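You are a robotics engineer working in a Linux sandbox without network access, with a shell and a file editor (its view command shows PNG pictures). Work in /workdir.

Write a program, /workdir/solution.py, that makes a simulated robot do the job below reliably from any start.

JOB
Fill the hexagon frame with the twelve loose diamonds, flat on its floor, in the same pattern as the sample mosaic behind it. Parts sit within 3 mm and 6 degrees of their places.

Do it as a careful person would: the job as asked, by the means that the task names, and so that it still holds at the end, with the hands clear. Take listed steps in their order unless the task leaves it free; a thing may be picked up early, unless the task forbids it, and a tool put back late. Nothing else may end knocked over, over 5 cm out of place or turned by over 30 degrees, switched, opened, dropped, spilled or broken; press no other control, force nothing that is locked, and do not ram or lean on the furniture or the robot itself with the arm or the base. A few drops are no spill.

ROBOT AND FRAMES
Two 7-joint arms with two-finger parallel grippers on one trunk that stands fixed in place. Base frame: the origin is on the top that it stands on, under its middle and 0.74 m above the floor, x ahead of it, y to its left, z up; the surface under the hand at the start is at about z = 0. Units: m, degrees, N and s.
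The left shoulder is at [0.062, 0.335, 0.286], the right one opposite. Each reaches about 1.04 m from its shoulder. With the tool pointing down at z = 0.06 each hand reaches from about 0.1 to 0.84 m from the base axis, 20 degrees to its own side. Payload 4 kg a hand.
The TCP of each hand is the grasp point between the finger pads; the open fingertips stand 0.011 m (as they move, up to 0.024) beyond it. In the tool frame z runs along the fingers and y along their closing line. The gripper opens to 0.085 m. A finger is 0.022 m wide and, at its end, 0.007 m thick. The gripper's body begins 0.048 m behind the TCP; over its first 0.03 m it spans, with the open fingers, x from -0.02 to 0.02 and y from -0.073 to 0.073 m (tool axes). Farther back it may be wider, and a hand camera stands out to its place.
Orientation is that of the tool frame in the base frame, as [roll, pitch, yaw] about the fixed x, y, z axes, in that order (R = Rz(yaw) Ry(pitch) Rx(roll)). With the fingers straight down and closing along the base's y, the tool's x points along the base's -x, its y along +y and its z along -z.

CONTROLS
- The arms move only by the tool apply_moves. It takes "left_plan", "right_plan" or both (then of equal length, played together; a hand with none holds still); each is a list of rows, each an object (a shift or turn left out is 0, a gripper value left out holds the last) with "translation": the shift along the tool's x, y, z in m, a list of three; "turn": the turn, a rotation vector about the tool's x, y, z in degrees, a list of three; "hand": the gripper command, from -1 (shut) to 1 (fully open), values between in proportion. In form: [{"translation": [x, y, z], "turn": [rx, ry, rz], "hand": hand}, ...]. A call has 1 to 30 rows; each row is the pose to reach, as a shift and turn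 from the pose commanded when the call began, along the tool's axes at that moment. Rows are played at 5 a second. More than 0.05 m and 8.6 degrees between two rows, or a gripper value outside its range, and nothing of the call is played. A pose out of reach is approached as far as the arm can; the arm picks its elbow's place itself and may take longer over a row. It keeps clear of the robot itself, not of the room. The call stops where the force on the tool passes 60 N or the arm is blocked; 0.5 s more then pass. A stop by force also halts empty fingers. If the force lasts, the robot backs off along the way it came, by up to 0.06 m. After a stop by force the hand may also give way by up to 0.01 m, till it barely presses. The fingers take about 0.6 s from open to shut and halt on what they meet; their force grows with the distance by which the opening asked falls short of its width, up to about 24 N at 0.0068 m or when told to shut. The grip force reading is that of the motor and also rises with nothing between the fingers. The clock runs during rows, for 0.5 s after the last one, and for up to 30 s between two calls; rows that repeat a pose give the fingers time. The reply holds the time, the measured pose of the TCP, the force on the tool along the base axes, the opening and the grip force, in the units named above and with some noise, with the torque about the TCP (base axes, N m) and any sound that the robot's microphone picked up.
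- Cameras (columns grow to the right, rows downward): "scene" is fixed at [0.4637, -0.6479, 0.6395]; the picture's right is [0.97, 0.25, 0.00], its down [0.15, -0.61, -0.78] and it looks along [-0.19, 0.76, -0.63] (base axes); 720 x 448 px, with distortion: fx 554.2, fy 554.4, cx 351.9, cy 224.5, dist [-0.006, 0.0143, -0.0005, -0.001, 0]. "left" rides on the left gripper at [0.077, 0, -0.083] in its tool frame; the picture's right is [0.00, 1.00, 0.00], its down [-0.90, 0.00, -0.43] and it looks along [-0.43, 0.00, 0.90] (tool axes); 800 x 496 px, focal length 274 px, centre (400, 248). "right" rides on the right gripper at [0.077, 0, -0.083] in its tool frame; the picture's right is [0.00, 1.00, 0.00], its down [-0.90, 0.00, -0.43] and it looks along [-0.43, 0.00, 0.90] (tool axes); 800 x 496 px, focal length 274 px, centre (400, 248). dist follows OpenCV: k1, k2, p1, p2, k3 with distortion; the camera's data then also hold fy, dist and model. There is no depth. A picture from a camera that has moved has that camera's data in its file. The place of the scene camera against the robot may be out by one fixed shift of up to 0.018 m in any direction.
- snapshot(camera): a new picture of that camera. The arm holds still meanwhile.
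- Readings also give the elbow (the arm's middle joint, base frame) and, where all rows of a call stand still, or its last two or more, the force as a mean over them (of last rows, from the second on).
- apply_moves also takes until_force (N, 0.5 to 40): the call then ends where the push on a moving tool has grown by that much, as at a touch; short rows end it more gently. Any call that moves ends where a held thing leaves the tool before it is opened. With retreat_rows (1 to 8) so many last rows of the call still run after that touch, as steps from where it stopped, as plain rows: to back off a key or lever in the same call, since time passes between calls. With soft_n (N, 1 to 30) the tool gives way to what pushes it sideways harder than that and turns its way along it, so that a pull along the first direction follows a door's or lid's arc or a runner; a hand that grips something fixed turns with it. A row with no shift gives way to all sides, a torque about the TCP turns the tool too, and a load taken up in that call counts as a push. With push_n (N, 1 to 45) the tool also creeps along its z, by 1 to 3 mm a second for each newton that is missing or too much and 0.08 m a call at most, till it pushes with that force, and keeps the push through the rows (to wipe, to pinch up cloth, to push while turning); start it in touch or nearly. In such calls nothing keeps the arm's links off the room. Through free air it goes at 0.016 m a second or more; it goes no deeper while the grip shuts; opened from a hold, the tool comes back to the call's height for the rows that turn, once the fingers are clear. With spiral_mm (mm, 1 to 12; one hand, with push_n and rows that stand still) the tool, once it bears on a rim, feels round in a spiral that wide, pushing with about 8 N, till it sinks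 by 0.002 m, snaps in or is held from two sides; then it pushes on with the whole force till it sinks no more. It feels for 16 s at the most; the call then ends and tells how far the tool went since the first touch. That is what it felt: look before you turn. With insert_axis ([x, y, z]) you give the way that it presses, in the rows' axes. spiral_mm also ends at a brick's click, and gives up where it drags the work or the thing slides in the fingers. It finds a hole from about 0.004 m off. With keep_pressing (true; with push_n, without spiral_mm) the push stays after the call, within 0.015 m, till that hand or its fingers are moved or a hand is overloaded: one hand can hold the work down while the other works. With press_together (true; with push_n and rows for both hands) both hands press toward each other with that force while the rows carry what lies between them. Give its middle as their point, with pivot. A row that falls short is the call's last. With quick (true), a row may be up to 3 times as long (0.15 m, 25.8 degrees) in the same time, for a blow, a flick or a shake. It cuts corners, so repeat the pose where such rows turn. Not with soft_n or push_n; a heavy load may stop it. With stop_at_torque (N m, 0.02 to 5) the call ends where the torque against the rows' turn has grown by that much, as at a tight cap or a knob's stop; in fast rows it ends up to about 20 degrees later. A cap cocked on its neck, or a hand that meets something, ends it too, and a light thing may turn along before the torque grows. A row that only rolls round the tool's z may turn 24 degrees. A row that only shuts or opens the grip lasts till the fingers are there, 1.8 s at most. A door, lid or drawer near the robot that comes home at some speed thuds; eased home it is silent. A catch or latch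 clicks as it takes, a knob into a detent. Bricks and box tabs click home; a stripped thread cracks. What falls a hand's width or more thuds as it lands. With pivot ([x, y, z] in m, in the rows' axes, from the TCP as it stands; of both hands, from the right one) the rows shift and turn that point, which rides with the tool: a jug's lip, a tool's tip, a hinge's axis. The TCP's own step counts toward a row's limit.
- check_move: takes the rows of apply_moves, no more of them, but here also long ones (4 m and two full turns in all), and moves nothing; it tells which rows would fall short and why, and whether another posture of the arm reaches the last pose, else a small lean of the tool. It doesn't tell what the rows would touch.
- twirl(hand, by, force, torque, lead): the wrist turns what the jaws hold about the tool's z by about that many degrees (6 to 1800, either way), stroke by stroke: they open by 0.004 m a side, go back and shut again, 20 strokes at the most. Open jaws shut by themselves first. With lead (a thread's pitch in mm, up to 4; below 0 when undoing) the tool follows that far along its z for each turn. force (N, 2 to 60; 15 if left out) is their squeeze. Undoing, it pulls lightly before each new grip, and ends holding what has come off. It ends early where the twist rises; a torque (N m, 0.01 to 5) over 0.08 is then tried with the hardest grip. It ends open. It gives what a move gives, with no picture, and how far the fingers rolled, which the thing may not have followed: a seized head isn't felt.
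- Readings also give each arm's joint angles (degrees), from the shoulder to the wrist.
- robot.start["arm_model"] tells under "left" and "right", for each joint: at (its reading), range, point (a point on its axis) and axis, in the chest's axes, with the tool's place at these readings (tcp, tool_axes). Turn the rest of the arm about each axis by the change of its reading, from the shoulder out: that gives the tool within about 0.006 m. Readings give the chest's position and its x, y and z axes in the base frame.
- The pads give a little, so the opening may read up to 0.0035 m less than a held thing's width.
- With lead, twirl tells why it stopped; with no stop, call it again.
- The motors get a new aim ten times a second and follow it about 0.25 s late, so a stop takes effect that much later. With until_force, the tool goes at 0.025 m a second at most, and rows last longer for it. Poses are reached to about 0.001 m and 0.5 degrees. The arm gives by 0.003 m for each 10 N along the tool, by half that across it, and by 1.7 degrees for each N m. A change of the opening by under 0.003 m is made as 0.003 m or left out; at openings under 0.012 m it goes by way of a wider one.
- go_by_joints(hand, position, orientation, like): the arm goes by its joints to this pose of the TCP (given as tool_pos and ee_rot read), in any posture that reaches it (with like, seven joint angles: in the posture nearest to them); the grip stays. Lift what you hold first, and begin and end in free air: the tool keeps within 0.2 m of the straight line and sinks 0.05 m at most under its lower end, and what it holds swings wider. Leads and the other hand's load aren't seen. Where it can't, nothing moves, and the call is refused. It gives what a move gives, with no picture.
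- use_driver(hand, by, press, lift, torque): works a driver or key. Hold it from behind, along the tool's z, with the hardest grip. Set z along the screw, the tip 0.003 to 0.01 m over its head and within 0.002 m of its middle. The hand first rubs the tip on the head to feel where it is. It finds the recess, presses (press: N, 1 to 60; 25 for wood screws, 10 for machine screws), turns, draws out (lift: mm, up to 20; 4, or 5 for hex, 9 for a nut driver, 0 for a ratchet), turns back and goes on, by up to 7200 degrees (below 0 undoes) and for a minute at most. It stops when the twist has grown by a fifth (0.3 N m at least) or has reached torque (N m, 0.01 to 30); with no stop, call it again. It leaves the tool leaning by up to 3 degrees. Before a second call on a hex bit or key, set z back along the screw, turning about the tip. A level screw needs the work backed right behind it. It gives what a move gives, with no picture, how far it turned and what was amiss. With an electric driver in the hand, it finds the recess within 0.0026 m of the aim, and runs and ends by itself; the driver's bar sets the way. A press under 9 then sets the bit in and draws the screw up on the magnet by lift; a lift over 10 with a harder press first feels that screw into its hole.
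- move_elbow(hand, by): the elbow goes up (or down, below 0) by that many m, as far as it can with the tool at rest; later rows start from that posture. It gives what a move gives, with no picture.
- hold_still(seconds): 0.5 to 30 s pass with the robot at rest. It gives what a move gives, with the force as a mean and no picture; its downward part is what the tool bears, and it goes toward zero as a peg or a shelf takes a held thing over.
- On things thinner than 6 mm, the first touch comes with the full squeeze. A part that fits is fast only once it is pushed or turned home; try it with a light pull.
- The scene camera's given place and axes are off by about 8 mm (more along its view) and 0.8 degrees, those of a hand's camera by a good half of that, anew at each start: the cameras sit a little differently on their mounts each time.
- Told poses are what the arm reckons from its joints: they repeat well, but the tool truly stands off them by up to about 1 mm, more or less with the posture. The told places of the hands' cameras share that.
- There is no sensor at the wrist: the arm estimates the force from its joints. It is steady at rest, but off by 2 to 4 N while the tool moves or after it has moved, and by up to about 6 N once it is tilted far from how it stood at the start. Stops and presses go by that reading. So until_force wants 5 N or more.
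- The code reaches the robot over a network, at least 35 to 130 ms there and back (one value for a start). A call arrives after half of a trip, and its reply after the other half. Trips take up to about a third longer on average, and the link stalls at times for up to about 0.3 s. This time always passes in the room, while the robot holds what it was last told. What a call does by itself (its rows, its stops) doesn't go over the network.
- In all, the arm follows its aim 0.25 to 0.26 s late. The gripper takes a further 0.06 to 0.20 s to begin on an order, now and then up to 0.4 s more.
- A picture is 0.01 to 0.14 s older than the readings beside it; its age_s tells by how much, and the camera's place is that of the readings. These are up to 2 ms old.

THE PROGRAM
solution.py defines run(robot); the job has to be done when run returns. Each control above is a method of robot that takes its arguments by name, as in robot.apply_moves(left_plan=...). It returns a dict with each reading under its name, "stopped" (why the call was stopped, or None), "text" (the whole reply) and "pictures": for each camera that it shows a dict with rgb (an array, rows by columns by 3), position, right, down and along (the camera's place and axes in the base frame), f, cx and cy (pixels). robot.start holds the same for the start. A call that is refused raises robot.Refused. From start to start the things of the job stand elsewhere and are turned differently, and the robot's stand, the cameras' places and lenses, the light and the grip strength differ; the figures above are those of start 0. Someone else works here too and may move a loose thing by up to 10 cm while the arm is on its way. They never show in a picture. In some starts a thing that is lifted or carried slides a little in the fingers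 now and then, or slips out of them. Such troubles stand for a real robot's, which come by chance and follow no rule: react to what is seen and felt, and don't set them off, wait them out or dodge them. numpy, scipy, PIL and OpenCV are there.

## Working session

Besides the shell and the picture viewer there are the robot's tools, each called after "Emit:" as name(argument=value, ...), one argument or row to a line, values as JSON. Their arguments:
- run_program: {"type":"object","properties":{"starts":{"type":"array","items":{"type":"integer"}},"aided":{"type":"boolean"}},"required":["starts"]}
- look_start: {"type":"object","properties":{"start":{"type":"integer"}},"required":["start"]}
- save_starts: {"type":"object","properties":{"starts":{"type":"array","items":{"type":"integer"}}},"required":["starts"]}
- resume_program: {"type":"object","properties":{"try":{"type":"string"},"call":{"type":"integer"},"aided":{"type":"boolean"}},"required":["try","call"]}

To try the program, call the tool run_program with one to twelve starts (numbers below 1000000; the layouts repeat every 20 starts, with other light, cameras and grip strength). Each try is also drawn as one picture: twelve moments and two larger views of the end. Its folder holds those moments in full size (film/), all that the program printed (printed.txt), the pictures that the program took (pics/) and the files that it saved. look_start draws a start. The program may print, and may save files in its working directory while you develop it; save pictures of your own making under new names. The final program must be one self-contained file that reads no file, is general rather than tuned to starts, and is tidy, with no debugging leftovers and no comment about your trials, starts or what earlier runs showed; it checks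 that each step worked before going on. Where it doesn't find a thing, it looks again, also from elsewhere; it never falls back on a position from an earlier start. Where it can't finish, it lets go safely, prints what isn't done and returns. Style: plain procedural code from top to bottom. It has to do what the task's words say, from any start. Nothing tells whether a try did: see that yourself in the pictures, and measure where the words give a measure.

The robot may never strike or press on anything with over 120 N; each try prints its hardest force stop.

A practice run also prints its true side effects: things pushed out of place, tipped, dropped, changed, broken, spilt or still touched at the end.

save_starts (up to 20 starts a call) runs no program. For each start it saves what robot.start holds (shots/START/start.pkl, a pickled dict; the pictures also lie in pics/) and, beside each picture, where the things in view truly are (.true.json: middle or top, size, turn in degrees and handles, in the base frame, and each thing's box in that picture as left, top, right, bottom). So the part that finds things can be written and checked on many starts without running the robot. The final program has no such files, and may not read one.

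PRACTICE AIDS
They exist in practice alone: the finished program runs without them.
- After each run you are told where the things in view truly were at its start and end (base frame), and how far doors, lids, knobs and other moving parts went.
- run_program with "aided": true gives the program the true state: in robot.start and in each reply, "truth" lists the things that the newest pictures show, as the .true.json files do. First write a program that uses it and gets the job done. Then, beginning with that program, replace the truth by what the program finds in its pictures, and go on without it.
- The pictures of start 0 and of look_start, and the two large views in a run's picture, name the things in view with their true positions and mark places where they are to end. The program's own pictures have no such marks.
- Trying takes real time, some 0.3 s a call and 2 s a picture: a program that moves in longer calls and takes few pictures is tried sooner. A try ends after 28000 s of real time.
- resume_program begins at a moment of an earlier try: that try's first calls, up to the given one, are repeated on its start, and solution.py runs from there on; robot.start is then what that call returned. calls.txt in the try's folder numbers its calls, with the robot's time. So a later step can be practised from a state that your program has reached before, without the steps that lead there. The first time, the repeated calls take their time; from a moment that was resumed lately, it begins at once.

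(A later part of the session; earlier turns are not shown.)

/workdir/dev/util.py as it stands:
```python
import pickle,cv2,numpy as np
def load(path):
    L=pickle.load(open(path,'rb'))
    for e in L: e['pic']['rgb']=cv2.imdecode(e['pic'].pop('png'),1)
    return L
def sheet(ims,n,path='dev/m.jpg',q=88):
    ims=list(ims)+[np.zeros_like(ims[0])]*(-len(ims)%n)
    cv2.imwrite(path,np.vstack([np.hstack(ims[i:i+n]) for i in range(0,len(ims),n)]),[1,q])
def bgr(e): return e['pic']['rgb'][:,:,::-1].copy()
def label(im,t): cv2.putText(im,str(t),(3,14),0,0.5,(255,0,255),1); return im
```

```bash
cd /workdir; cat src/d_move.py src/e_stock.py
```

```text
# ---------------------------------------------------------------- moving the arms

SHOULDER = {hand: np.array([0.062, 0.335 * side]) for hand, side in SIDE.items()}
SHOULDER_HEIGHT = 0.286
WRIST = 0.31            # how far the wrist is behind the TCP
DEPTH = 0.37            # how far beyond the frame's middle the hand may go: behind the sample is a wall
OPEN = 0.085
TOUCH = 7               # N that end a move at a touch


def order(control, **arguments):
    """Calls one of the robot's controls and notes its reply. False if the call is refused."""
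    try:
        world['reply'] = getattr(world['robot'], control)(**arguments)
    except world['robot'].Refused as refusal:
        print(f'The robot refused {control}: {refusal}')
        return False
    return True


def measured(hand):
    turn = Rotation.from_euler('xyz', world['reply'][hand + '_ee_rot'], degrees=True)
    return world['bias'][hand] @ pose(world['reply'][hand + '_tool_pos'], turn.as_rotvec(degrees=True))


def opening(hand):
    return world['reply'][hand + '_finger_gap']


def pointing_down(place, yaw, lean=0):
    """At yaw 0 the camera is on the robot's side of the hand; a lean tips its view that way."""
    return pose(place, (0, 0, yaw)) @ pose(turn=(0, 180 + lean, 0))


def raised(tool, rise):
    return pose((0, 0, rise)) @ tool


def backed(tool, way):
    return tool @ pose((0, 0, -way))


def arm_terms(hand, tool):
    """A tool pose as the arm has it: reach and bearing from the shoulder, height, the wrist's
    roll from its one stop (0) to its other (360), and the two parts of the tool's lean."""
    x, y = tool[:2, 3] - SHOULDER[hand]
    bearing = np.degrees(np.arctan2(y, x))
    turn = Rotation.from_matrix(tool[:3, :3] @ np.diag([-1, 1, -1]))
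    yaw = 2 * np.degrees(np.arctan2(*turn.as_quat()[2:]))
    lean = (turn * Rotation.from_euler('z', -yaw, degrees=True)).as_rotvec(degrees=True)
    return np.array([np.hypot(x, y), bearing, tool[2, 3], SIDE[hand] * (yaw - bearing) % 360, *lean[:2]])


def from_terms(hand, terms):
    reach, bearing, height, roll, lean_x, lean_y = terms
    place = carried(pose((*SHOULDER[hand], height), (0, 0, bearing)), (reach, 0, 0))
    return pose(place, (lean_x, lean_y, 0)) @ pointing_down((0, 0, 0), bearing + SIDE[hand] * roll)


def route(hand, stops, step=0.04, turn=7.5):
    """Poses from the hand's aim through the stops, in arcs round its shoulder."""
    poses = [world['aim'][hand]]
    for stop in stops:
        start, end = arm_terms(hand, poses[-1]), arm_terms(hand, stop)
        span = end - start
        way = length([span[0], np.radians(span[1]) * max(start[0], end[0]), span[2]])
        angle = abs(span[1] + SIDE[hand] * span[3]) + length(span[4:])
        count = int(max(way / step, angle / turn)) + 1
        poses += [from_terms(hand, start + span * k / count) for k in range(1, count + 1)]
    return poses[1:]


def as_rows(hand, poses, gap=None):
    rows, last = [], np.zeros(3)
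    for goal in poses:
        shift, turn = change(world['aim'][hand], goal)
        if length(turn) > 1:
            turn = min(turn, turn * (1 - 360 / length(turn)), key=lambda way: length(way - last))
        last = turn
        rows.append({'translation': shift.tolist(), 'turn': turn.tolist()})
        if gap is not None:
            rows[-1]['hand'] = 2 * gap / OPEN - 1
    return rows


def play(hand, poses, gap=None, **options):
    """Moves through the poses. False if the hand was stopped or fell short."""
    for first in range(0, len(poses), 22):
        part = poses[first:first + 22]
        if not order('apply_moves', **{hand + '_plan': as_rows(hand, part, gap)}, **options):
            return False
        shift, turn = change(part[-1], measured(hand))
        short = bool(world['reply']['stopped']) or length(shift) > 0.003 or length(turn) > 1.5
        share = 1 if short else 0.4
        world['aim'][hand] = part[-1] @ pose(shift * share, turn * share)
        if short:
            return False
    return True


def go(hand, *stops, step=0.04, gap=None, **options):
    poses = route(hand, stops, step)
    return play(hand, poses + poses[-1:], gap, **options)


def set_gap(hand, gap):
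    return play(hand, [world['aim'][hand]] * 3, gap)


def suits(hand, tool):
    """Whether the wrist is within the arm's span and off the other shoulder, and the hand
    neither comes near the wall nor leans out over the things beside the work."""
    wrist, camera_end = carried(tool, [(0, 0, -WRIST), (0.1, 0, -0.09)])
    if 'frame' in world:
        middle = world['frame']['pose'][:2, 3]
        if (max(tool[0, 3] + 0.07, wrist[0] + 0.06, camera_end[0]) > middle[0] + DEPTH
                or length(wrist[:2] - middle) > max(0.38, length(tool[:2, 3] - middle) + 0.03)):
            return False
    return (0.24 < length(wrist - (*SHOULDER[hand], SHOULDER_HEIGHT)) < 0.73
            and length(wrist[:2] - SHOULDER[hand] * (1, -1)) > 0.115)


def reachable(hand, stops):
    if not all(suits(hand, stop) for stop in stops):
        return False
    poses = route(hand, stops, 0.25, 80)
    try:
        return 'fall short' not in world['robot'].check_move(**{hand + '_plan': as_rows(hand, poses)})['text']
    except world['robot'].Refused:
        return False


def look(hand):
    picture = world['robot'].snapshot(camera=hand)['pictures'][hand]
    return make_view(picture, hand, measured(hand), opening(hand))


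def obstacles(*apart):
    """All known things but these."""
    return [item for item in world['fixtures'] + world['pieces'] if not any(item is other for other in apart)]


def over_the_top(hand, goal, points, others):
    """Stops on a way to the goal that keeps the points (tool frame) above the things between."""
    start = world['aim'][hand]
    for level in np.arange(max(start[2, 3], goal[2, 3]), 0.3, 0.02):
        stops = [raised(end, level - end[2, 3]) for end in (start, goal)]
        swept = np.concatenate([carried(tool, points) for tool in route(hand, stops, 0.025, 15)])
        if clearance(others, swept[swept[:, 2] < max(0.16, swept[:, 2].min() + 0.01)]) > 0.006:
            break
    return stops + [goal]


def back_away(hand):
    """Frees an arm that fell short: the hand rises, stands up straight and swings toward its own side."""
    reach, bearing, height, roll = arm_terms(hand, world['aim'][hand])[:4]
    go(hand, from_terms(hand, (reach, bearing + 3 * SIDE[hand], min(height + 0.06, max(height, 0.2)), roll, 0, 0)), step=0.025)
    lift_elbow(hand)


def travel(hand, goal, gap=None, load=None):
    """Moves to the goal over whatever is in the way; load is the held piece in the tool frame."""
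    points = gripper_shape(max(opening(hand), gap or 0))['points']
    if load is not None:
        points = np.r_[points, carried(load['pose'], load['points'])]
    for _ in range(2):
        stops = distinct(world['aim'][hand], over_the_top(hand, goal, points, obstacles()))
        if go(hand, *stops, step=0.04 if load is None else 0.025, gap=gap):
            return True
        if world['reply']['stopped']:
            break
        back_away(hand)
    return False


def distinct(start, stops):
    """The stops without those that are no step from the one before."""
    before = [start] + stops
    return [stop for k, stop in enumerate(stops) if k == len(stops) - 1 or abs(stop - before[k]).max() > 1e-3]


def rest_pose(hand, bearing):
    """High up, with the arm turned outward by that bearing."""
    return from_terms(hand, (0.36 if bearing < 60 else 0.45, bearing * SIDE[hand], 0.34, 120, 0, 0))


def straighten(hand, bearing):
    """Brings the arm into its plain posture, elbow up, at a rest pose."""
    goal = rest_pose(hand, bearing)
    order('go_by_joints', hand=hand, position=goal[:3, 3].tolist(), like=[-bearing, 15, 0, 88, 0, 77, 60],
          orientation=Rotation.from_matrix(goal[:3, :3]).as_euler('xyz', degrees=True).tolist())
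    world['aim'][hand] = measured(hand)


def lift_elbow(hand):
    if abs(world['reply'][hand + '_joint angles'][2]) > 30:
        order('move_elbow', hand=hand, by=0.3)


def park(hand):
    """Swings the arm out to its side, where it leaves the table to the other."""
    aim = world['aim'][hand]
    go(hand, raised(aim, max(0.16 - aim[2, 3], 0)), rest_pose(hand, -10), rest_pose(hand, 55), rest_pose(hand, 80))
    straighten(hand, 80)
    world['hand'] = None


def bring_in(hand):
    if world['hand'] is not None:
        park(world['hand'])
    world['hand'] = hand
    go(hand, rest_pose(hand, 55), rest_pose(hand, -10), from_terms(hand, (0.42, -30 * SIDE[hand], 0.22, 120, 0, 0)), gap=OPEN)


# ---------------------------------------------------------------- keeping track of the diamonds

SURE = 0.45             # the confidence at which a diamond counts as seen
SYMMETRIES = [np.eye(4), spin(180), FLIP, spin(180) @ FLIP]
TILTED = [spin(yaw) @ pose(turn=np.array([np.cos(way), np.sin(way), 0]) * tilt) @ lie
          for lie, yaws in ((np.eye(4), range(0, 180, 15)), (LYING[0], range(0, 360, 15)))
          for yaw in yaws for tilt, count in ((14, 6), (28, 12), (42, 16)) for way in np.arange(count) * 2 * np.pi / count]


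def frame_middle():
    return world['frame']['pose'][:3, 3]


def sits_at(piece, slot):
    errors = [change(slot['pose'] @ symmetry, piece['pose']) for symmetry in SYMMETRIES]
    return piece['colour'] == slot['colour'] and any(length(shift) < 0.0025 and length(turn) < 5 for shift, turn in errors)


def seated(piece):
    return any(sits_at(piece, slot) for slot in world['slots'])


def open_slots():
    """The lowest diamonds come first: the fingers need room beside each that they set in."""
    slots = [slot for slot in world['slots'] if not any(sits_at(piece, slot) for piece in world['pieces'])]
    return sorted(slots, key=lambda slot: HEIGHT[slot['colour']])


def over_frame(piece):
    return length(piece['pose'][:2, 3] - frame_middle()[:2]) < OUTER + 0.025


def standing(piece):
    return abs(piece['pose'][2, 2]) > 0.9995 and abs(piece['pose'][2, 3] - HEIGHT[piece['colour']] / 2) < 0.001


def missing_colours():
    count = lambda items, colour: sum(item['colour'] == colour for item in items)
    return [colour for colour in HEIGHT if count(world['pieces'], colour) < count(world['slots'], colour)]


def forget(piece):
    world['pieces'] = [other for other in world['pieces'] if other is not piece]


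def admit(trials, least):
    """Takes the surest trials for the diamonds that are missing."""
    for piece in sorted(trials, key=lambda trial: -trial['share']):
        if (piece['share'] > least and piece['colour'] in missing_colours()
                and clearance(obstacles(), piece['pose'][None, :3, 3]) > 0
                and clearance([world['frame'], *world['pieces']], carried(piece['pose'], piece['points'])) > -0.003):
            world['pieces'].append(piece)


def shows(views, piece):
    """Whether enough of the piece is in plain view to judge it."""
    marks = [measure_edges(view, piece, obstacles(), 0.001) for view in views]
    return sum((found['scale'] > 0.9e3).sum() for found in marks if found is not None) >= 9


def register(view, hiding=()):
    """Corrects the view's pose by the frame, if that shows in it."""
    fit([view], [world['frame']], [(view, view['told'], leeway((0.0007, 0.0007, 0.0004), 0.12))],
        (0.002, 0.001, 0.001), [*world['pieces'], *hiding])


def look_down(hand, place, height, roll=None):
    """A view with the camera nearly over the place, or None if the arm can't get there."""
    terms = arm_terms(hand, pointing_down((*place[:2], height), 0))
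    terms[3] = np.clip(arm_terms(hand, world['aim'][hand])[3], 50, 310) if roll is None else roll
    goal = from_terms(hand, terms) @ pose((-0.045, 0, 0))
    if not reachable(hand, [goal]) or not travel(hand, goal, OPEN):
        return None
    return look(hand)


def look_round(hand, place):
    """Views of a place from several sides."""
    rolls = sorted((60, 135, 210, 285), reverse=bool(arm_terms(hand, world['aim'][hand])[3] > 170))
    views = []
    for roll in rolls:
        for inward in (0, 0.06, 0.12):
            way = frame_middle()[:2] - place[:2]
            middle = place[:2] + way * min(inward / (length(way) + 1e-6), 1)
            goal = from_terms(hand, [*arm_terms(hand, pointing_down((*middle, 0.13), 0))[:3], roll, 0, 0])
            goal = raised(goal, 0.06 * (clearance(obstacles(), carried(goal, gripper_shape(OPEN)['points'])) < 0.02))
            if reachable(hand, [goal]) and travel(hand, goal, OPEN):
                views.append(look(hand))
                register(views[-1])
                break
    return views


def take_stock(hand, place):
    """Looks round a place, checks the diamonds that were there and seeks those that are missing."""
    views = look_round(hand, place)
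    if not views:
        return
    doubted = []
    for piece in world['pieces']:
        if length(piece['pose'][:2, 3] - place[:2]) < 0.15 and shows(views, piece):
            trial = dict(piece)
            if track(views, trial, obstacles(piece)) > SURE + 0.1:
                piece['pose'] = trial['pose']
            else:
                doubted.append(piece)
    for piece in doubted:
        forget(piece)
    trials = recall(views, doubted)
    admit(trials, SURE + 0.15)
    for turns in (UPRIGHT + LYING, TILTED):
        for beds in ([], doubted) if doubted else ([],):
            if missing_colours():
                trials += fallen_diamonds(views, missing_colours(), place, turns, [world['frame'], *world['pieces'], *beds],
                                          obstacles() + beds)
                admit(trials, SURE + 0.15)
                admit(recall(views, doubted), SURE + 0.15)
    admit(trials, SURE)
    admit(recall(views, doubted), SURE - 0.1)


def recall(views, pieces):
    """Trials for missing diamonds where these were, and in the open slots. One that is now
    hidden under another counts as still there."""
    trials = []
    for old in pieces + open_slots():
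        if old['colour'] in missing_colours():
            trial = thing(DIAMOND[old['colour']], old['pose'], colour=old['colour'], share=SURE + 0.2)
            if shows(views, trial) or not any(old is piece for piece in pieces):
                trial['share'] = track(views, trial, obstacles())
            trials.append(trial)
    return trials


def survey(hand, shift=0.0):
    """Views of the whole table top."""
    views = []
    for x, y, lean in ((0.42, 0.2, 0), (0.42, -0.02, 0), (0.42, -0.24, 0), (0.29, -0.2, 20), (0.29, -0.02, 20), (0.33, 0.16, 25)):
        goal = pointing_down((x + shift, y * SIDE[hand], 0.23 - shift), 35 * SIDE[hand] * (y > 0.1), lean)
        if reachable(hand, [goal]) and go(hand, goal, gap=OPEN):
            views.append(look(hand))
    return views


def seek_diamonds(views):
    spots = grid(np.arange(0.0, 0.66, 0.004), np.arange(-0.45, 0.5, 0.004))
    admit(standing_diamonds(views, missing_colours(), spots, obstacles()), SURE - 0.05)


def seek_missing(hand):
    """Searches the whole table for the diamonds that are missing, from afar and then from near."""
    for shift in (0.02, 0.05):
        if missing_colours():
            seek_diamonds(survey(hand, shift))
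    for offset in ((0, 0), (0, 0.22), (-0.13, 0.1), (-0.13, -0.1), (0, -0.22), (0.13, -0.14), (0.13, 0.14)):
        if missing_colours():
            take_stock(hand, frame_middle() + (*offset, 0))


def calibrate(hand, views=()):
    """Finds the camera's true place on the hand, and how this arm reckons the frame's place."""
    for turn in (0, 20):
        views = list(views)
        for roll, height in ((150, 0.17), (60, 0.17), (60, 0.085), (150, 0.085), (240, 0.085), (240, 0.17)):
            terms = arm_terms(hand, pointing_down((*frame_middle()[:2], height), 0))
            if go(hand, from_terms(hand, [*terms[:3], roll + turn, 0, 0]), gap=OPEN):
                views.append(look(hand))
        frame = fit_mount(views, world['frame'], world['pieces']) if views else None
        if frame is not None:
            if not world['calibrated']:
                world['frame']['pose'] = frame['pose']
            world['bias'][hand] = world['frame']['pose'] @ np.linalg.inv(frame['pose'])
            world['aim'][hand] = world['bias'][hand] @ world['aim'][hand]
            world['calibrated'].append(hand)
            return views
    return None


def use(hand):
    """Makes this the working hand."""
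    if world['hand'] != hand:
        bring_in(hand)
    return hand in world['calibrated'] or calibrate(hand) is not None


def front_view(place, yaw, back, height):
    """A view of the sample by the hand that reaches there, or None."""
    goal = pointing_down((*place[:2], height), yaw) @ pose((back, 0, 0))
    hand = world['hand']
    if arm_terms(hand, goal)[0] > 0.68:
        hand = min(SIDE, key=lambda other: arm_terms(other, goal)[0])
    if not 20 < arm_terms(hand, goal)[3] < 340:
        goal = from_terms(hand, [*arm_terms(hand, goal)[:3], 25, 0, 0])
    if use(hand) and go(hand, raised(world['aim'][hand], max(height - world['aim'][hand][2, 3], 0)), goal):
        return look(hand)
    return None


def study_sample(views):
    """Finds the sample, looks at it from the front and notes the slots that its pattern gives."""
    x, y = frame_middle()[:2]
    model = find_sample(views, grid(np.arange(x + 0.08, x + 0.42, 0.005), np.arange(y - 0.35, y + 0.35, 0.005)),
                        range(-60, 61, 4))
    for back, height in ((0.05, 0.2), (0.07, 0.22), (0.09, 0.19)) if model else ():
        place, yaw = model['pose'][:3, 3], heading(model['pose'])
        view = front_view(place, yaw, back, height)
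        if view is None:
            continue
        model = find_sample([view], square(place, 0.03, 0.003), yaw + np.arange(-12, 13, 3)) or model
        pattern = read_pattern(view, model)
        if pattern:
            world['fixtures'].append({'solids': [model['bulk']], 'pose': model['pose']})
            world['slots'] = [{'colour': colour, 'pose': world['frame']['pose'] @ where} for colour, where in pattern]
            return True
    return False
```

```bash
cd /workdir; cat src/f_handle.py src/g_main.py; cat dev/t2.py; cat build.sh
```

```text
# ---------------------------------------------------------------- handling a diamond

BITES = (0.011, 0.0065)     # how far the fingertips reach down a diamond, at best and at least
CARRY = 0.052               # the height of its underside on the way
LET_GO = 0.006              # how much the fingers open to let go
RULED_OUT = 9               # the bad record at which a grasp is given up; one miss counts 3


def tilt_of(where):
    """How far a diamond in this pose is from upright."""
    return np.degrees(np.arccos(min(abs(where[2, 2]), 1)))


def grasps(piece, plain):
    """The ways to grip a piece by two opposite faces: the tool's pose in the piece's frame, the
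    width gripped and how much hold it lacks. A plain grasp takes two walls, straight from the top."""
    height = HEIGHT[piece['colour']]
    pairs = [(spin(yaw), WIDTH) for yaw in (-30, 30, 150, 210)]
    if not plain:
        pairs += [(pose(turn=(roll, 0, 0)), height) for roll in (90, -90)]
    for closing, width in pairs:
        for slant in range(0, 360, 180 if plain else 15):
            axes = closing @ pose(turn=(0, slant, 0))
            cos, sin = abs(spin(slant)[:2, 0])
            surface = 0.5 / max(cos / height, sin * 3 ** 0.5 / WIDTH) if width == WIDTH else WIDTH / 2
            if (piece['pose'] @ axes)[2, 2] < -0.45:
                for bite, aside in grid(BITES, [0] if plain else [0, 0.006, -0.006]):
                    yield axes @ pose((aside, 0, bite - surface - fingertip(width))), width, BITES[0] - bite + abs(aside) / 2


def room(tool, gap, others):
    """How far the gripper keeps from the other things at this pose and just before it."""
    points = gripper_shape(gap)['points']
    return clearance(others, np.concatenate([carried(backed(tool, way), points) for way in (0, 0.015, 0.04)]))


def widest_opening(tool, width, others):
    for spare, least in ((0.018, 0.002), (0.012, 0.0012), (0.007, 0.0008)):
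        if room(tool, width + spare, others) > least:
            return width + spare
    return None


def headroom(tool, width, others):
    """How far above this pose the gripper has to let go to keep clear; None if that is too far."""
    return next((rise for rise in (0, 0.001, 0.002, 0.003, 0.004)
                 if room(raised(tool, rise), width + LET_GO, others) > 0.0008), None)


def free_spots(piece):
    """Some bare places on the table near the frame, the nearest to the piece first."""
    spots = square(frame_middle(), 0.24, 0.02)
    away = length(spots - frame_middle()[:2])
    spots = spots[(away > 0.14) & (away < 0.24) & (spots[:, 0] > 0.2) & (length(spots - piece['pose'][:2, 3]) > 0.04)]
    others, found = obstacles(piece), []
    for spot in sorted(spots, key=lambda spot: length(spot - piece['pose'][:2, 3])):
        if (all(length(spot - other) > 0.05 for other in found) and first_hit(others, ring([spot], 0.3), ring([spot], 0))[0] > 1
                and clearance(others, ring(polygon(0.045, 12) + spot, 0.011)) > 0.01):
            found.append(spot)
    return found[:8]


def table_poses(piece, grasp, spots):
    """Poses in which the gripped piece rests on the table, as nearly upright as the grasp allows."""
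    lies = [pointing_down((0, 0, 0), 0, lean) @ np.linalg.inv(grasp) for lean in (0, 15, -15, 30, -30, 45, -45)]
    lies = [raised(lie, 0.0003 - carried(lie, piece['points'])[:, 2].min()) for lie in lies]
    for lie in sorted(lies, key=lambda lie: round(tilt_of(lie)) + 100 * lie[2, 3])[:3]:
        lie[:2, 3] = 0
        yield from (pose((*spot, 0), (0, 0, yaw)) @ lie for spot in spots for yaw in range(0, 360, 30))


def strain(hand, where):
    """How ill a place lies for this hand's wrist: too near, too far, across the robot's front
    or by the other shoulder."""
    reach, bearing = arm_terms(hand, where)[:2]
    apart = length(where[:2, 3] - SHOULDER[hand] * (1, -1))
    return (30 * max(0.28 - reach, 0) + 12 * max(reach - 0.62, 0) + max(-SIDE[hand] * bearing - 68, 0) / 12
            + 12 * max(0.26 - apart, 0))


def effort(hand, start, end):
    """What speaks against a move: a long way or roll, a wrist near its stop or in an ill place,
    a lean, above all to or from the shoulder, a camera far out over the table."""
    before, after = arm_terms(hand, start), arm_terms(hand, end)
    outward = spin(after[1])[:3, 0] @ end[:3, 2]
    camera_out = length(carried(end, (0.08, 0, -0.08))[:2] - frame_middle()[:2])
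    return (abs(after[3] - before[3]) / 200 + max(abs(after[3] - 165) - 110, 0) / 15 + length(after[4:]) / 20
            + 3 * abs(outward) + 3 * length((end - start)[:2, 3]) + 20 * max(camera_out - 0.33, 0)
            + strain(hand, backed(end, WRIST)))


def destinations(hand, piece, grasp, width, poses):
    """Those of the poses for the piece that leave the gripper room, with their costs; the easiest first."""
    poses = [(effort(hand, piece['pose'] @ grasp, where @ grasp) + min(tilt_of(where), 45) / 8, where)
             for where in poses if (where @ grasp)[2, 2] < -0.45 and suits(hand, where @ grasp)]
    others = obstacles(piece)
    for cost, where in sorted(poses, key=lambda entry: entry[0]):
        rise = headroom(where @ grasp, width, others)
        if rise is not None:
            yield cost + 100 * rise, where


def bad_record(hand, tool):
    """What has gone wrong with grasps like this one; from RULED_OUT on it is not tried again."""
    return sum(weight for which, tried, weight in world['snags'] if which == hand
               and length((tool - tried)[:3, 3]) < 0.012 and abs(tool - tried)[:3, :3].max() < 0.17)


def plans(hand, piece, slot, upright):
    """The ways in which this hand might move the piece to the slot, or without one to the table,
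    where it is to end upright or just anyhow; the easiest first."""
    grips = []
    for grasp, width, lack in grasps(piece, slot is not None):
        tool = piece['pose'] @ grasp
        record = bad_record(hand, tool)
        if upright and tilt_of(grasp) > 65 or record >= RULED_OUT or not suits(hand, tool) or not suits(hand, backed(tool, 0.06)):
            continue
        wide = widest_opening(tool, width, obstacles(piece))
        if wide:
            cost = effort(hand, world['aim'][hand], tool) + 100 * (width + 0.018 - wide) + 150 * lack + record
            grips.append({'cost': cost, 'grasp': grasp, 'width': width, 'wide': wide})
    spots = free_spots(piece) if slot is None else []
    found = []
    for grip in sorted(grips, key=lambda grip: grip['cost'] + upright * tilt_of(grip['grasp']) / 15)[:12]:
        poses = [slot['pose'] @ symmetry for symmetry in SYMMETRIES] if slot else table_poses(piece, grip['grasp'], spots)
        poses = [where for where in poses if tilt_of(where) < 35 or not upright]
        for cost, where in islice(destinations(hand, piece, grip['grasp'], grip['width'], poses), 3):
            found.append(dict(grip, cost=grip['cost'] + cost, where=where))
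    return sorted(found, key=lambda plan: plan['cost'])


def feasible(hand, piece, plan):
    """Whether the arm can go the plan's whole way. A grasp that it cannot reach is ruled out."""
    start, end = piece['pose'] @ plan['grasp'], plan['where'] @ plan['grasp']
    if bad_record(hand, start) >= RULED_OUT:
        return False
    stops = [backed(start, 0.06), start, raised(start, CARRY), raised(end, CARRY), end, backed(end, 0.04)]
    if reachable(hand, stops):
        return True
    if not reachable(hand, stops[:3]):
        world['snags'].append((hand, start, RULED_OUT))
    return False


def holding(hand, width):
    return abs(opening(hand) - width) < 0.002


def withdraw(hand, gap=None):
    """Opens to the gap, if one is given, and backs the fingers out."""
    if gap is not None:
        set_gap(hand, gap)
    go(hand, backed(world['aim'][hand], 0.03), step=0.01)


def pick(hand, piece, plan):
    """Grips the piece. Gives it as a thing in the tool frame, or None if that did not work."""
    grasp, others = plan['grasp'], obstacles(piece)
    if not travel(hand, backed(piece['pose'] @ grasp, 0.06), plan['wide']):
        world['snags'].append((hand, piece['pose'] @ grasp, RULED_OUT))
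        return None
    for _ in range(4):
        view = look(hand)
        if track([view], piece, others) < SURE:
            break
        goal = piece['pose'] @ grasp
        shift, turn = change(view['pose'], goal)
        if (abs(shift) < (0.0025, 0.0015, 0.001)).all() and length(turn) < 4:
            set_gap(hand, 0)
            if holding(hand, plan['width']):
                inside = np.linalg.inv(grasp)
                inside[[0, 2], 3] = (np.linalg.inv(measured(hand)) @ piece['pose'])[[0, 2], 3]
                return thing(piece, inside)
            set_gap(hand, plan['wide'])
            break
        if not go(hand, backed(goal, 0.02)) or not go(hand, goal, step=0.004, until_force=TOUCH):
            break
    world['snags'].append((hand, piece['pose'] @ grasp, 3))
    withdraw(hand)
    return None


def check_load(view, load):
    """Updates where the held piece sits in the fingers. False if it is not to be seen there."""
    view = dict(view, gripper={'solids': []})
    view.pop('distances', None)
    axes, before = view['pose'][:3, :3], view['pose'] @ load['pose']
    stiff, free = thing(load, before), thing(load, before)
    own = load['pose'][:3, :3].T
    fit([view], [stiff], [(stiff, before, leeway((0.001, 0.0003, 0.0002), (0.1, 0.2, 0.2), own))], (0.0015, 0.001))
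    steps = np.arange(-0.012, 0.0121, 0.001)
    nudge([view], free, grid(steps, [0], steps) @ axes.T, grid([0], range(-30, 31, 3), [0]) @ axes.T, 0.002)
    fit([view], [free], [(free, free['pose'], leeway((0.003, 0.0005, 0.003), (0.3, 5, 0.5), own))], (0.0015, 0.001, 0.001))
    shift, turn = change(stiff['pose'], free['pose'])
    slid = (length(shift) > 0.0025 or length(turn) > 2) and support([view], free) > support([view], stiff) + 0.03
    held = free if slid else stiff
    load['pose'] = np.linalg.inv(view['pose']) @ held['pose']
    return support([view], held) > SURE


def insert(hand, load, plan):
    """Lowers the held piece into its slot as far as the fingers can go. False if that did not work."""
    where, width = plan['where'], plan['width']
    tops = [carried(piece['pose'], piece['points'])[:, 2].max() for piece in world['pieces']
            if length((piece['pose'] - where)[:2, 3]) < 0.045]
    for aside in ((0, 0), (0, 0), (0.001, 0), (-0.001, 0), (0, 0.001), (0, -0.001)):
        if not travel(hand, raised(where @ np.linalg.inv(load['pose']), CARRY - FLOOR), load=load):
            return False
        view = look(hand)
        if not holding(hand, width) or not check_load(view, load):
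            return False
        register(view, [thing(load, view['pose'] @ load['pose'])])
        goal = where @ pose((*aside, 0)) @ np.linalg.inv(load['pose'])
        rise = headroom(goal, width, obstacles())
        if rise is None or goal[2, 2] > -0.98:
            return False
        goal = view['told'] @ np.linalg.inv(view['pose']) @ goal
        if go(hand, raised(goal, max([RIM, *tops]) + 0.004 - FLOOR), step=0.015):
            go(hand, raised(goal, rise), step=0.002, until_force=TOUCH)
        if not holding(hand, width):
            return False
        if measured(hand)[2, 3] - goal[2, 3] < min(rise + 0.003, 0.005):
            return True
    return False


def press_home(hand, piece, tool):
    """Presses on the piece's top with shut fingers. Gives how much higher than expected it is felt."""
    tool = tool.copy()
    tool[:3, 3] = piece['pose'][:3, 3] + (0, 0, HEIGHT[piece['colour']] / 2 + fingertip(0))
    go(hand, raised(tool, 0.02), raised(tool, 0.008), step=0.008, gap=0)
    go(hand, raised(tool, -0.003), step=0.002, until_force=TOUCH)
    excess = measured(hand)[2, 3] - tool[2, 3]
    go(hand, raised(tool, 0.03))
    return excess


def set_down(hand, load, plan, places):
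    """Lowers the held piece to the table at the first of the places that the hand can reach,
    or else right where it is."""
    for where in places:
        goal = where @ np.linalg.inv(load['pose'])
        if reachable(hand, [raised(goal, CARRY), goal]) and travel(hand, raised(goal, CARRY), load=load):
            check_load(look(hand), load)
            goal = where @ np.linalg.inv(load['pose'])
            goal = raised(goal, headroom(goal, plan['width'], obstacles()) or 0)
            if holding(hand, plan['width']) and go(hand, raised(goal, 0.012), step=0.015):
                go(hand, goal, step=0.002, until_force=TOUCH)
                return
        if not holding(hand, plan['width']):
            return
    go(hand, raised(world['aim'][hand], -world['aim'][hand][2, 3]), step=0.004, until_force=TOUCH)


def move_piece(hand, piece, plan, slot):
    """Takes the piece to the slot, or to the table without one. Then looks at what came of it."""
    load = pick(hand, piece, plan)
    if load is None:
        take_stock(hand, piece['pose'][:3, 3])
        return False
    forget(piece)
    inserted = slot is not None and insert(hand, load, plan)
    if not inserted and holding(hand, plan['width']):
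        here = thing(load, measured(hand) @ load['pose'])
        poses = table_poses(here, plan['grasp'], free_spots(here))
        places = [where for _, where in islice(destinations(hand, here, plan['grasp'], plan['width'], poses), 12)]
        set_down(hand, load, plan, places if slot else [plan['where'], *places])
    place = (measured(hand) @ load['pose'])[:3, 3]
    withdraw(hand, plan['width'] + LET_GO)
    if inserted:
        piece['pose'] = plan['where']
        excess = press_home(hand, piece, plan['where'] @ plan['grasp'])
        if abs(excess) < 0.0015:
            world['pieces'].append(piece)
            if frame_in_order(hand):
                return True
    take_stock(hand, place)
    return False


def frame_in_order(hand):
    """Looks whether the diamonds in the frame sit in their slots."""
    view = look_down(hand, frame_middle(), 0.11)
    if view is None:
        return False
    register(view)
    trials = [(piece, thing(piece, piece['pose'])) for piece in world['pieces'] if seated(piece) and shows([view], piece)]
    return all([track([view], trial, obstacles(piece)) > SURE and seated(trial) for piece, trial in trials])


# ---------------------------------------------------------------- the job

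def shift_one(pieces, slot=None, upright=True):
    """Moves the handiest of the pieces to the slot, or without a slot to a free place on the table.
    None if none can be moved, else whether it is now in the slot."""
    choices = [(strain(hand, piece['pose']) + (hand != world['hand']), hand, piece) for hand in SIDE for piece in pieces]
    for _, hand, piece in sorted(choices, key=lambda choice: choice[0]):
        if hand != world['hand'] and not plans(hand, piece, slot, upright) or not use(hand):
            continue
        for plan in plans(hand, piece, slot, upright):
            if feasible(hand, piece, plan):
                return move_piece(hand, piece, plan, slot)
    return None


def neighbours(item):
    """The diamonds next to a piece or a slot, the highest first."""
    away = lambda piece: length((piece['pose'] - item['pose'])[:2, 3])
    return sorted((piece for piece in world['pieces'] if piece is not item and away(piece) < 0.06),
                  key=lambda piece: away(piece) - 5 * piece['pose'][2, 3])


def useful_moves():
    """The moves that would help now, the best first: pieces to choose from, their slot, and
    whether the piece is to end upright."""
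    loose = [piece for piece in world['pieces'] if not seated(piece)]
    astray = sorted((piece for piece in loose if over_frame(piece)), key=lambda piece: -piece['pose'][2, 3])
    for piece in astray + [other for piece in astray for other in neighbours(piece)]:
        yield from (([piece], None, True), ([piece], None, False))
    for slot in [] if astray else open_slots():
        fitting = [piece for piece in loose if piece['colour'] == slot['colour']]
        if any(headroom(slot['pose'] @ grasp, WIDTH, obstacles()) is not None for grasp, _, _ in grasps(slot, True)):
            yield [piece for piece in fitting if standing(piece)], slot, True
            yield from ((fitting, None, True), (fitting, None, False))
            yield [other for piece in fitting for other in neighbours(piece)], None, True
        elif fitting:
            yield from (([other], None, True) for other in neighbours(slot))


def next_step():
    """Does what is due next. None if nothing can be done, else whether it added to the mosaic."""
    lift_elbow(world['hand'])
    for move in useful_moves():
        result = shift_one(*move)
        if result is not None:
            return result
    return None


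def prepare():
    """Brings the arms into order and finds the frame, the pattern and the diamonds.
    Gives what could not be done, if anything."""
    for hand in ('left', 'right'):
        aim = world['aim'][hand]
        go(hand, raised(aim, max(0.33 - aim[2, 3], 0)), gap=OPEN)
        straighten(hand, 0 if hand == 'left' else -25)
        if hand == 'left':
            park(hand)
    world['hand'] = 'right'
    views = []
    for shift in (0, 0.03, -0.03):
        hand = world['hand']
        views += survey(hand, shift)
        if 'frame' not in world:
            frame = find_frame(views)
            if frame is None:
                continue
            world['frame'] = frame
            world['fixtures'].append(frame)
        if hand not in world['calibrated']:
            views = calibrate(hand, views) or views
        if hand in world['calibrated'] and study_sample(views):
            seek_diamonds(views)
            return None
    return 'the sample could not be read' if world['calibrated'] else 'the frame could not be made out'


def fill_frame():
    """Works till the mosaic is whole and a look from all round confirms it, or nothing more helps."""
    setbacks, searches, confirmed = 0, 0, False
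    while setbacks < 30:
        if missing_colours() and searches < 3 and not any(over_frame(p) and not seated(p) for p in world['pieces']):
            seek_missing(world['hand'])
            searches += bool(missing_colours())
        result = next_step()
        if result is None:
            if confirmed:
                break
            take_stock(world['hand'], frame_middle())
        confirmed = result is None
        setbacks += not result


def run(robot):
    world.clear()
    world.update(robot=robot, reply=robot.start, hand=None, mount={}, calibrated=[], fixtures=[], pieces=[], slots=[],
                 snags=[], bias={hand: np.eye(4) for hand in SIDE})
    world['aim'] = {hand: measured(hand) for hand in SIDE}
    trouble = prepare()
    if trouble is None:
        fill_frame()
        if open_slots():
            trouble = 'these diamonds are not in place: ' + ', '.join(slot['colour'] for slot in open_slots())
    aim = world['aim'][world['hand']]
    go(world['hand'], raised(aim, max(0.22 - aim[2, 3], 0)), gap=OPEN)
    print('The mosaic is complete.' if trouble is None else f'Not done: {trouble}.')
exec(open('/workdir/dev/off.py').read())
exec(open('/workdir/dev/debug.py').read().split("def _wrap")[0])
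import re
def stock(run,n,place,k=4):
    L=reopen(run); V=[at(L[k]) for k in range(n-k,n)]
    for v in V: register(v)
    global look_round; look_round=lambda *a:V
    t=time.time(); k=len(world['pieces']); take_stock('right',np.array(place)); print(run,n,[f"{_d(p)}{p['share']:.2f}" for p in world['pieces'] if 'share' in p],missing_colours(),round(time.time()-t),flush=True)
    return V
if __name__=='__main__':
  for run in sys.argv[1:]:
    L=reopen(run)
    for line in open(f'/workdir/runs/{run}/trace.txt'):
        m=re.match(r'\[\d+s #(\d+)\] stock \[([^\]]*)\]',line)
        if m and all(e['tag']=='look_round' for e in L[int(m[1])-4:int(m[1])]): stock(run,int(m[1]),np.array(m[2].split(),float)/1e3)
#!/bin/bash
# build.sh [final | extra-test-file]
cd /workdir; cat src/[a-x]_*.py > solution.py
if [ "$1" != final ]; then cat dev/debug.py >> solution.py; [ -n "$1" ] && cat "$1" >> solution.py; fi
python3 -c "import ast;ast.parse(open('solution.py').read())" && wc -l solution.py
```

```bash
cd /workdir; cat dev/tr.sh; dev/tr.sh 018_start127 260 | cut -c1-330 | head -120; cat dev/off.py
```

```text
#!/bin/bash
# compact trace without the routine lines
grep -v -E "admit [0-9.]+ \[\]|  reg |  load True.*\] $|  order True|  press -?[0-9.]+ $|insert ok|calib|admit 0.4 |sample True|t0\) ok .*tilt 0 0 " /workdir/runs/$1/trace.txt | sed -e 's/ next .*//' -e 's/stopped in row//' | cut -c1-${2:-190}
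[94s #15] DROPPED beige [296.73 -32.2   98.93]
[110s #19]   admit 0.6 ['beige(271.6,-34.3,18.0 y3 t0)0.67']
[110s #19] stock [292.35 -28.82  79.69] missing [] open 12 cpu 7
[119s #19]   elbow [83.7, 27.7, 43.2, 115.2, -25.7, 46.8, -77.6] [57.1, 23.4, 6.4, 114.3, -3.6, 42.3, -100.5] [-0.11  0.11 -0.24]
[135s #22] set_down 0.0288 [ 345.8 -141.3   32.6] [  0.34  34.31   0.03 274.41  -0.05   0.09] [ 38.  34.   6. 126. -10.  21. -83.]
[150s #26]   admit 0.6 ['beige(345.4,-142.1,8.0 y150 t0)0.81']
[150s #26] stock [ 345.56 -141.34    7.85] missing [] open 12 cpu 7
[158s #26]   elbow [-1.7, 27.4, -46.8, 119.8, 28.7, 44.2, 91.1] [13.6, 22.0, -25.1, 120.3, 14.2, 40.4, 106.1] [ 0.   -0.34 -0.02]
[186s #31] pick right beige(199.8,167.6,8.0 y66 t0) FAILED ['be0.02/0.3'] gap 0.0473 0.0469 tilt 0 0 resid 0 roll 158 90
[200s #35]   admit 0.6 ['beige(259.9,217.9,8.0 y64 t0)0.73']
[200s #35] stock [199.77 167.56   8.  ] missing [] open 11 cpu 7
[222s #37] DROPPED beige [265.96  65.18  89.97]
[240s #41]   admit 0.6 ['beige(254.7,98.8,15.1 y-9 t90)0.67']
[240s #41] stock [266.36  64.29  69.31] missing [] open 11 cpu 7
[248s #41]   elbow [41.7, 34.0, -30.6, 101.1, 21.5, 50.7, 101.1] [45.2, 32.8, -25.1, 101.2, 17.5, 49.8, 104.7] [ 0.2  -0.03 -0.02]
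[262s #43] DROPPED beige [173.69  34.35  96.68]
[278s #47]   admit 0.6 ['beige(182.2,50.6,14.5 y-102 t90)0.77']
[278s #47] stock [177.72  33.85  76.52] missing [] open 11 cpu 6
[286s #47]   elbow [97.4, 26.1, 34.4, 114.5, -20.2, 45.4, -83.8] [90.9, 24.8, 25.3, 114.3, -14.8, 44.0, -89.4] [-0.07  0.11 -0.3 ]
[303s #47] bring_in left
[355s #59] pick left beige(181.6,52.2,14.5 y-102 t90) ok ['be0.68/1.4', 'be0.81/0.5'] gap 0.0288 0.0409 tilt 41 45 resid 15 roll 243 271
[364s #60] set_down 0.0288 [293.65 198.08  32.7 ] [  0.27 -30.58   0.03 270.76  38.87 -22.28] [  94.   54.   35.  127.   14.   34. -138.]
[380s #64]   admit 0.45 ['beige(300.1,218.2,8.0 y91 t0)0.51']
[380s #64] stock [304.8  218.33  17.3 ] missing [] open 10 cpu 45
[424s #66] DROPPED beige [333.05  43.71 100.7 ]
[441s #70]   admit 0.6 ['beige(321.1,21.4,24.5 y139 t90)0.63']
[441s #70] stock [332.93  39.53  79.7 ] missing [] open 10 cpu 7
[449s #70]   elbow [73.9, 28.7, 38.3, 111.6, -23.7, 47.9, -80.7] [68.2, 27.1, 29.9, 111.4, -18.4, 46.4, -86.0] [0.13 0.11 0.26]
[459s #72] pick left beige(319.1,20.1,24.5 y133 t90) ok ['be0.68/1.7', 'be0.80/0.7'] gap 0.0291 0.0409 tilt 52 30 resid 15 roll 259 270
[464s #73]   load True [ 0.54 -0.14  0.38] [ 0.07 -5.19 -0.37] SLID
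[467s #73] set_down 0.0291 [294.26 198.98  35.3 ] [  0.27 -30.36   0.04 270.    30.46 -17.64] [  95.   50.   46.  132.   -5.   26. -112.]
[483s #77]   admit 0.45 ['beige(303.0,219.3,8.0 y28 t0)0.51']
[483s #77] stock [305.09 217.89  14.83] missing [] open 10 cpu 39
[539s #81]   elbow [81.9, 25.7, 31.8, 120.3, -21.2, 39.3, 0.7] [72.2, 24.2, 18.7, 119.9, -12.5, 37.6, -8.3] [ 0.   -0.18 -0.24]
[546s #82] pick left beige(255.1,97.9,15.1 y-9 t90) FAILED ['be0.29/1.5'] gap 0.0344 0.034 tilt 1 0 resid 90 roll 221 216
[560s #86]   admit 0.45 ['beige(255.2,99.1,15.1 y-9 t90)0.55']
[560s #86] stock [255.13  97.93  15.15] missing [] open 9 cpu 78
[593s #87] pick left beige(255.5,98.7,15.1 y-7 t90) FAILED ['be0.24/0.5'] gap 0.0339 0.034 tilt 1 0 resid 90 roll 44 59
[605s #91]   admit 0.45 ['beige(255.2,99.2,15.1 y-9 t90)0.51']
[605s #91] stock [255.49  98.66  15.15] missing [] open 9 cpu 76
[636s #91]   elbow [85.3, 18.5, 44.2, 128.7, -20.1, 39.4, -81.7] [75.8, 16.7, 31.8, 128.4, -14.1, 37.9, -88.7] [-0.06  0.02 -0.12]
[644s #92] pick left beige(255.5,99.2,15.1 y-9 t90) FAILED ['be0.37/0.3'] gap 0.0344 0.034 tilt 15 0 resid 90 roll 222 216
[657s #96]   admit 0.45 ['beige(255.2,99.2,15.1 y-9 t90)0.52']
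[657s #96] stock [255.52  99.24  15.15] missing [] open 9 cpu 77
[699s #98] pick left beige(255.8,99.1,15.1 y-9 t90) ok ['be0.49/0.5', 'be0.65/0.4'] gap 0.016 0.034 tilt 15 15 resid 90 roll 221 234
[709s #99] set_down 0.016 [207.51 138.17  43.1 ] [  0.24 -53.53   0.04 233.72  -0.15  15.  ] [ 47.  31.   9. 135. -30.  30. -12.]
[726s #103]   admit 0.6 ['beige(204.7,138.0,14.5 y1 t90)0.66']
[726s #103] stock [206.01 138.22  15.03] missing [] open 9 cpu 6
[742s #105] pick left beige(205.5,138.0,14.5 y1 t90) ok ['be0.51/1.1', 'be0.51/0.7'] gap 0.0288 0.0409 tilt 41 45 resid 15 roll 150 252
[747s #106]   load True [-2.25 -0.17  2.66] [ 0.02 -0.41 -0.03] SLID
[751s #106] set_down 0.0288 [229.39 191.37  28.7 ] [  0.22 -40.63   0.03 250.39 -22.32  38.73] [ 27.  53.  31. 125. -48.  66.  16.]
[768s #110]   admit 0.6 ['beige(206.6,182.3,8.0 y56 t0)0.82']
[768s #110] stock [205.98 178.1   14.57] missing [] open 9 cpu 5
[774s #110]   elbow [76.6, 5.4, 33.3, 142.9, -5.7, 32.6, 128.3] [76.6, 5.4, 33.3, 142.9, -5.7, 32.6, 128.3] [ 0.06  0.05 -0.04]
[794s #110] bring_in right
[821s #114]   elbow [15.4, 38.2, -50.0, 110.5, 38.6, 49.6, 60.4] [36.9, 29.1, -16.7, 111.2, 12.4, 41.2, 85.3] [ 0.09  0.04 -0.06]
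[860s #120] DROPPED gold [415.33 -64.83 103.85]
[877s #124]   admit 0.6 ['gold(350.8,-152.5,12.5 y104 t0)0.78']
[877s #124] stock [411.81 -70.04  79.76] missing [] open 7 cpu 6
[1054s #148] bring_in left
[1058s #148]   short left [ 114.72 -212.14  106.37] at [ 120.83 -209.46  219.2 ] None [1.2, 0.8, 0.9] 0.0473 [ 57  47 -57  71  39  81  91]
[1061s #148]   elbow [54.0, 47.5, -56.8, 70.5, 38.6, 81.4, 92.2] [68.4, 38.1, -22.4, 71.4, 14.3, 73.5, 108.6] [0.03 0.01 0.3 ]
[1087s #152]   order False be0.67/0.4 be0.35/0.6 be0.40/1.0 go0.83/0.2 go0.83/0.8 go0.81/0.1 go0.81/0.1 bl0.73/0.3 bl0.84/0.8 bl0.63/0.3 bl0.74/0.9
[1102s #156]   admit 0.45 ['beige(240.7,-28.0,18.0 y121 t0)0.53', 'beige(300.6,-27.7,18.0 y120 t0)0.53', 'beige(301.4,-27.5,34.0 y121 t0)0.47']
[1102s #156] stock [240.65  24.32  29.12] missing [] open 1 cpu 66
[1133s #156]   elbow [93.3, 25.2, 45.5, 119.8, -25.7, 44.8, -77.5] [86.8, 23.3, 36.2, 119.5, -20.1, 43.0, -83.5] [-0.09 -0.23  0.38]
[1147s #158] pick left beige(302.6,-27.5,34.0 y118 t0) FAILED ['be0.46/1.0', 'be0.49/0.5'] gap 0.0473 0.0469 tilt 0 0 resid 0 roll 204 209
[1160s #162]   admit 0.45 ['beige(330.4,24.5,18.0 y120 t0)0.56', 'beige(240.4,-27.7,18.0 y121 t0)0.51', 'beige(300.0,-27.1,34.0 y121 t0)0.45']
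[1160s #162] stock [302.61 -27.49  34.  ] missing [] open 1 cpu 71
[1201s #164] pick left beige(301.5,-28.1,34.0 y119 t0) FAILED ['be0.49/0.1', 'be0.70/1.7'] gap 0.0473 0.0469 tilt 0 0 resid 0 roll 25 59
[1213s #168]   admit 0.45 ['beige(240.1,-27.0,18.0 y-60 t0)0.47']
[1213s #168]   admit 0.35 ['beige(301.1,-27.7,34.0 y120 t0)0.41']
[1213s #168] stock [301.54 -28.05  34.  ] missing [] open 1 cpu 63
[1245s #168]   elbow [79.4, 31.5, 34.3, 105.2, -22.5, 50.3, -83.4] [73.9, 30.1, 26.0, 105.0, -17.0, 48.8, -88.7] [ 0.09 -0.07  0.08]
[1252s #169] pick left beige(301.5,-28.0,34.0 y120 t0) FAILED ['be0.34/0.5'] gap 0.0473 0.0469 tilt 0 0 resid 0 roll 207 209
[1265s #173]   admit 0.45 ['beige(240.1,-26.9,18.0 y-61 t0)0.52']
[1265s #173]   admit 0.35 ['beige(301.1,-27.8,34.0 y120 t0)0.44']
[1265s #173] stock [301.47 -27.98  34.  ] missing [] open 1 cpu 77
[1297s #173]   elbow [30.9, 34.3, -37.2, 103.4, 26.0, 51.0, 96.3] [45.4, 29.8, -15.0, 104.0, 10.1, 47.4, 111.0] [-0.12 -0.03  0.04]
[1303s #174] pick left beige(301.8,-27.7,34.0 y121 t0) FAILED ['be0.42/0.6'] gap 0.0473 0.0469 tilt 0 0 resid 0 roll 28 59
[1315s #178]   admit 0.45 ['beige(240.1,-26.9,18.0 y-61 t0)0.50']
[1315s #178]   admit 0.35 ['beige(270.3,25.2,18.0 y-59 t0)0.41']
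[1315s #178] stock [301.75 -27.67  34.  ] missing [] open 0 cpu 63
[1347s #178]   elbow [86.8, 34.5, 46.3, 105.6, -30.7, 53.3, -75.4] [77.0, 30.8, 30.7, 105.2, -20.1, 49.5, -85.5] [ 0.39  0.38 -0.2 ]
[1358s #182]   admit 0.45 ['beige(300.2,-27.1,18.0 y-60 t0)0.54', 'beige(240.1,-26.8,18.0 y-62 t0)0.48']
[1358s #182]   admit 0.35 ['beige(270.7,25.4,18.0 y-59 t0)0.41']
[1358s #182] stock [285.34  -1.77   0.  ] missing [] open 0 cpu 64
[1389s #182]   elbow [33.7, 29.4, -30.8, 109.4, 20.3, 46.6, 100.4] [40.1, 27.6, -21.5, 109.6, 13.9, 45.3, 106.6] [-0.1   0.25  0.16]
import sys,time,glob; sys.path.insert(0,'/workdir/dev')
from util import *
for f in sorted(glob.glob('/workdir/src/[a-x]_*.py')): exec(compile(open(f).read(),f,'exec'))
np.set_printoptions(precision=2,suppress=True,linewidth=170)
def mk(e):
    T=np.eye(4); T[:3,3],T[:3,:3]=e['tool']; v=make_view(e['pic'],e['hand'],T,e['gap']); v['e']=e; return v
def draw(v,items,k=1,grip=False,marks=None,others=()):
    im=cv2.resize(v['rgb'][:,:,::-1],None,fx=k,fy=k,interpolation=cv2.INTER_CUBIC)
    P=lambda p:tuple(np.round((np.clip(p,-3000,3000)*k+(k-1)/2)*16).astype(int))
    for it in items:
        if marks:
            m=measure_edges(v,it,[*items,*others],marks)
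            if m is None: continue
            for p,n,o,t,c in zip(m['pixel'],m['normal'],m['offset'],m['trust'],m['crease']):
                q=p-o*n; d=n[::-1]*(-1,1)*3
                cv2.line(im,P(q-d),P(q+d),(255,128,0) if c else (0,200,0),1,16,4); cv2.circle(im,P(p),24,(0,0,255) if t>.5 else (255,0,255),-1,16,4)
        else:
            eye=carried(np.linalg.inv(it['pose']),camera(v)[:3,3])
            for a,b,n1,n2 in it['lines']:
                if max((eye-a)@n1,(eye-a)@n2)>0:
                    p=project(v,carried(it['pose'],[a,b]))[0]; cv2.line(im,P(p[0]),P(p[1]),(0,200,0),1,16,4)
    if grip:
        for s in v['gripper']['solids']:
            c=project(v,carried(v['pose'],s['corners']))[0].clip(-3000,3000)*k; cv2.polylines(im,[cv2.convexHull(c.astype(np.int32))],True,(0,0,255))
    return im
def yaw_of(T): return np.degrees(np.arctan2(T[1,0],T[0,0]))
def truths(L,name='diamond'):
    D={}
    for e in L:
        for t in e['truth'] or []:
            if name in t['name']: D[tuple(t['centre'])]=t
    return list(D.values())
def opened(f):
    L=load(f'/workdir/runs/{f}/log.pkl'); M=pickle.load(open('/workdir/dev/mounts.pkl','rb'))
    world['mount']={h:M[f,h][0] for h in SIDE}
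    return L,{h:thing(FRAME,M[f,h][1]) for h in SIDE}
RUNS=['006_start14','006_start10','005_start0','005_start2','005_start16']
def reopen(f):
    L=load(f'/workdir/runs/{f}/log.pkl'); W=pickle.load(open(f'/workdir/runs/{f}/world.pkl','rb')); world.clear(); world.update(W)
    for h,m in world['mount'].items():
        if 'cast' not in m:
            rgb=next(e for e in L if e['hand']==h)['pic']['rgb']; t=np.median(rgb[:248].reshape(-1,3),0); m['cast']=t/t.mean()
    return L
def at(e):
    world['pieces']=[thing(DIAMOND[c],T,colour=c) for c,T in e['pieces']]
    return mk(e)
```

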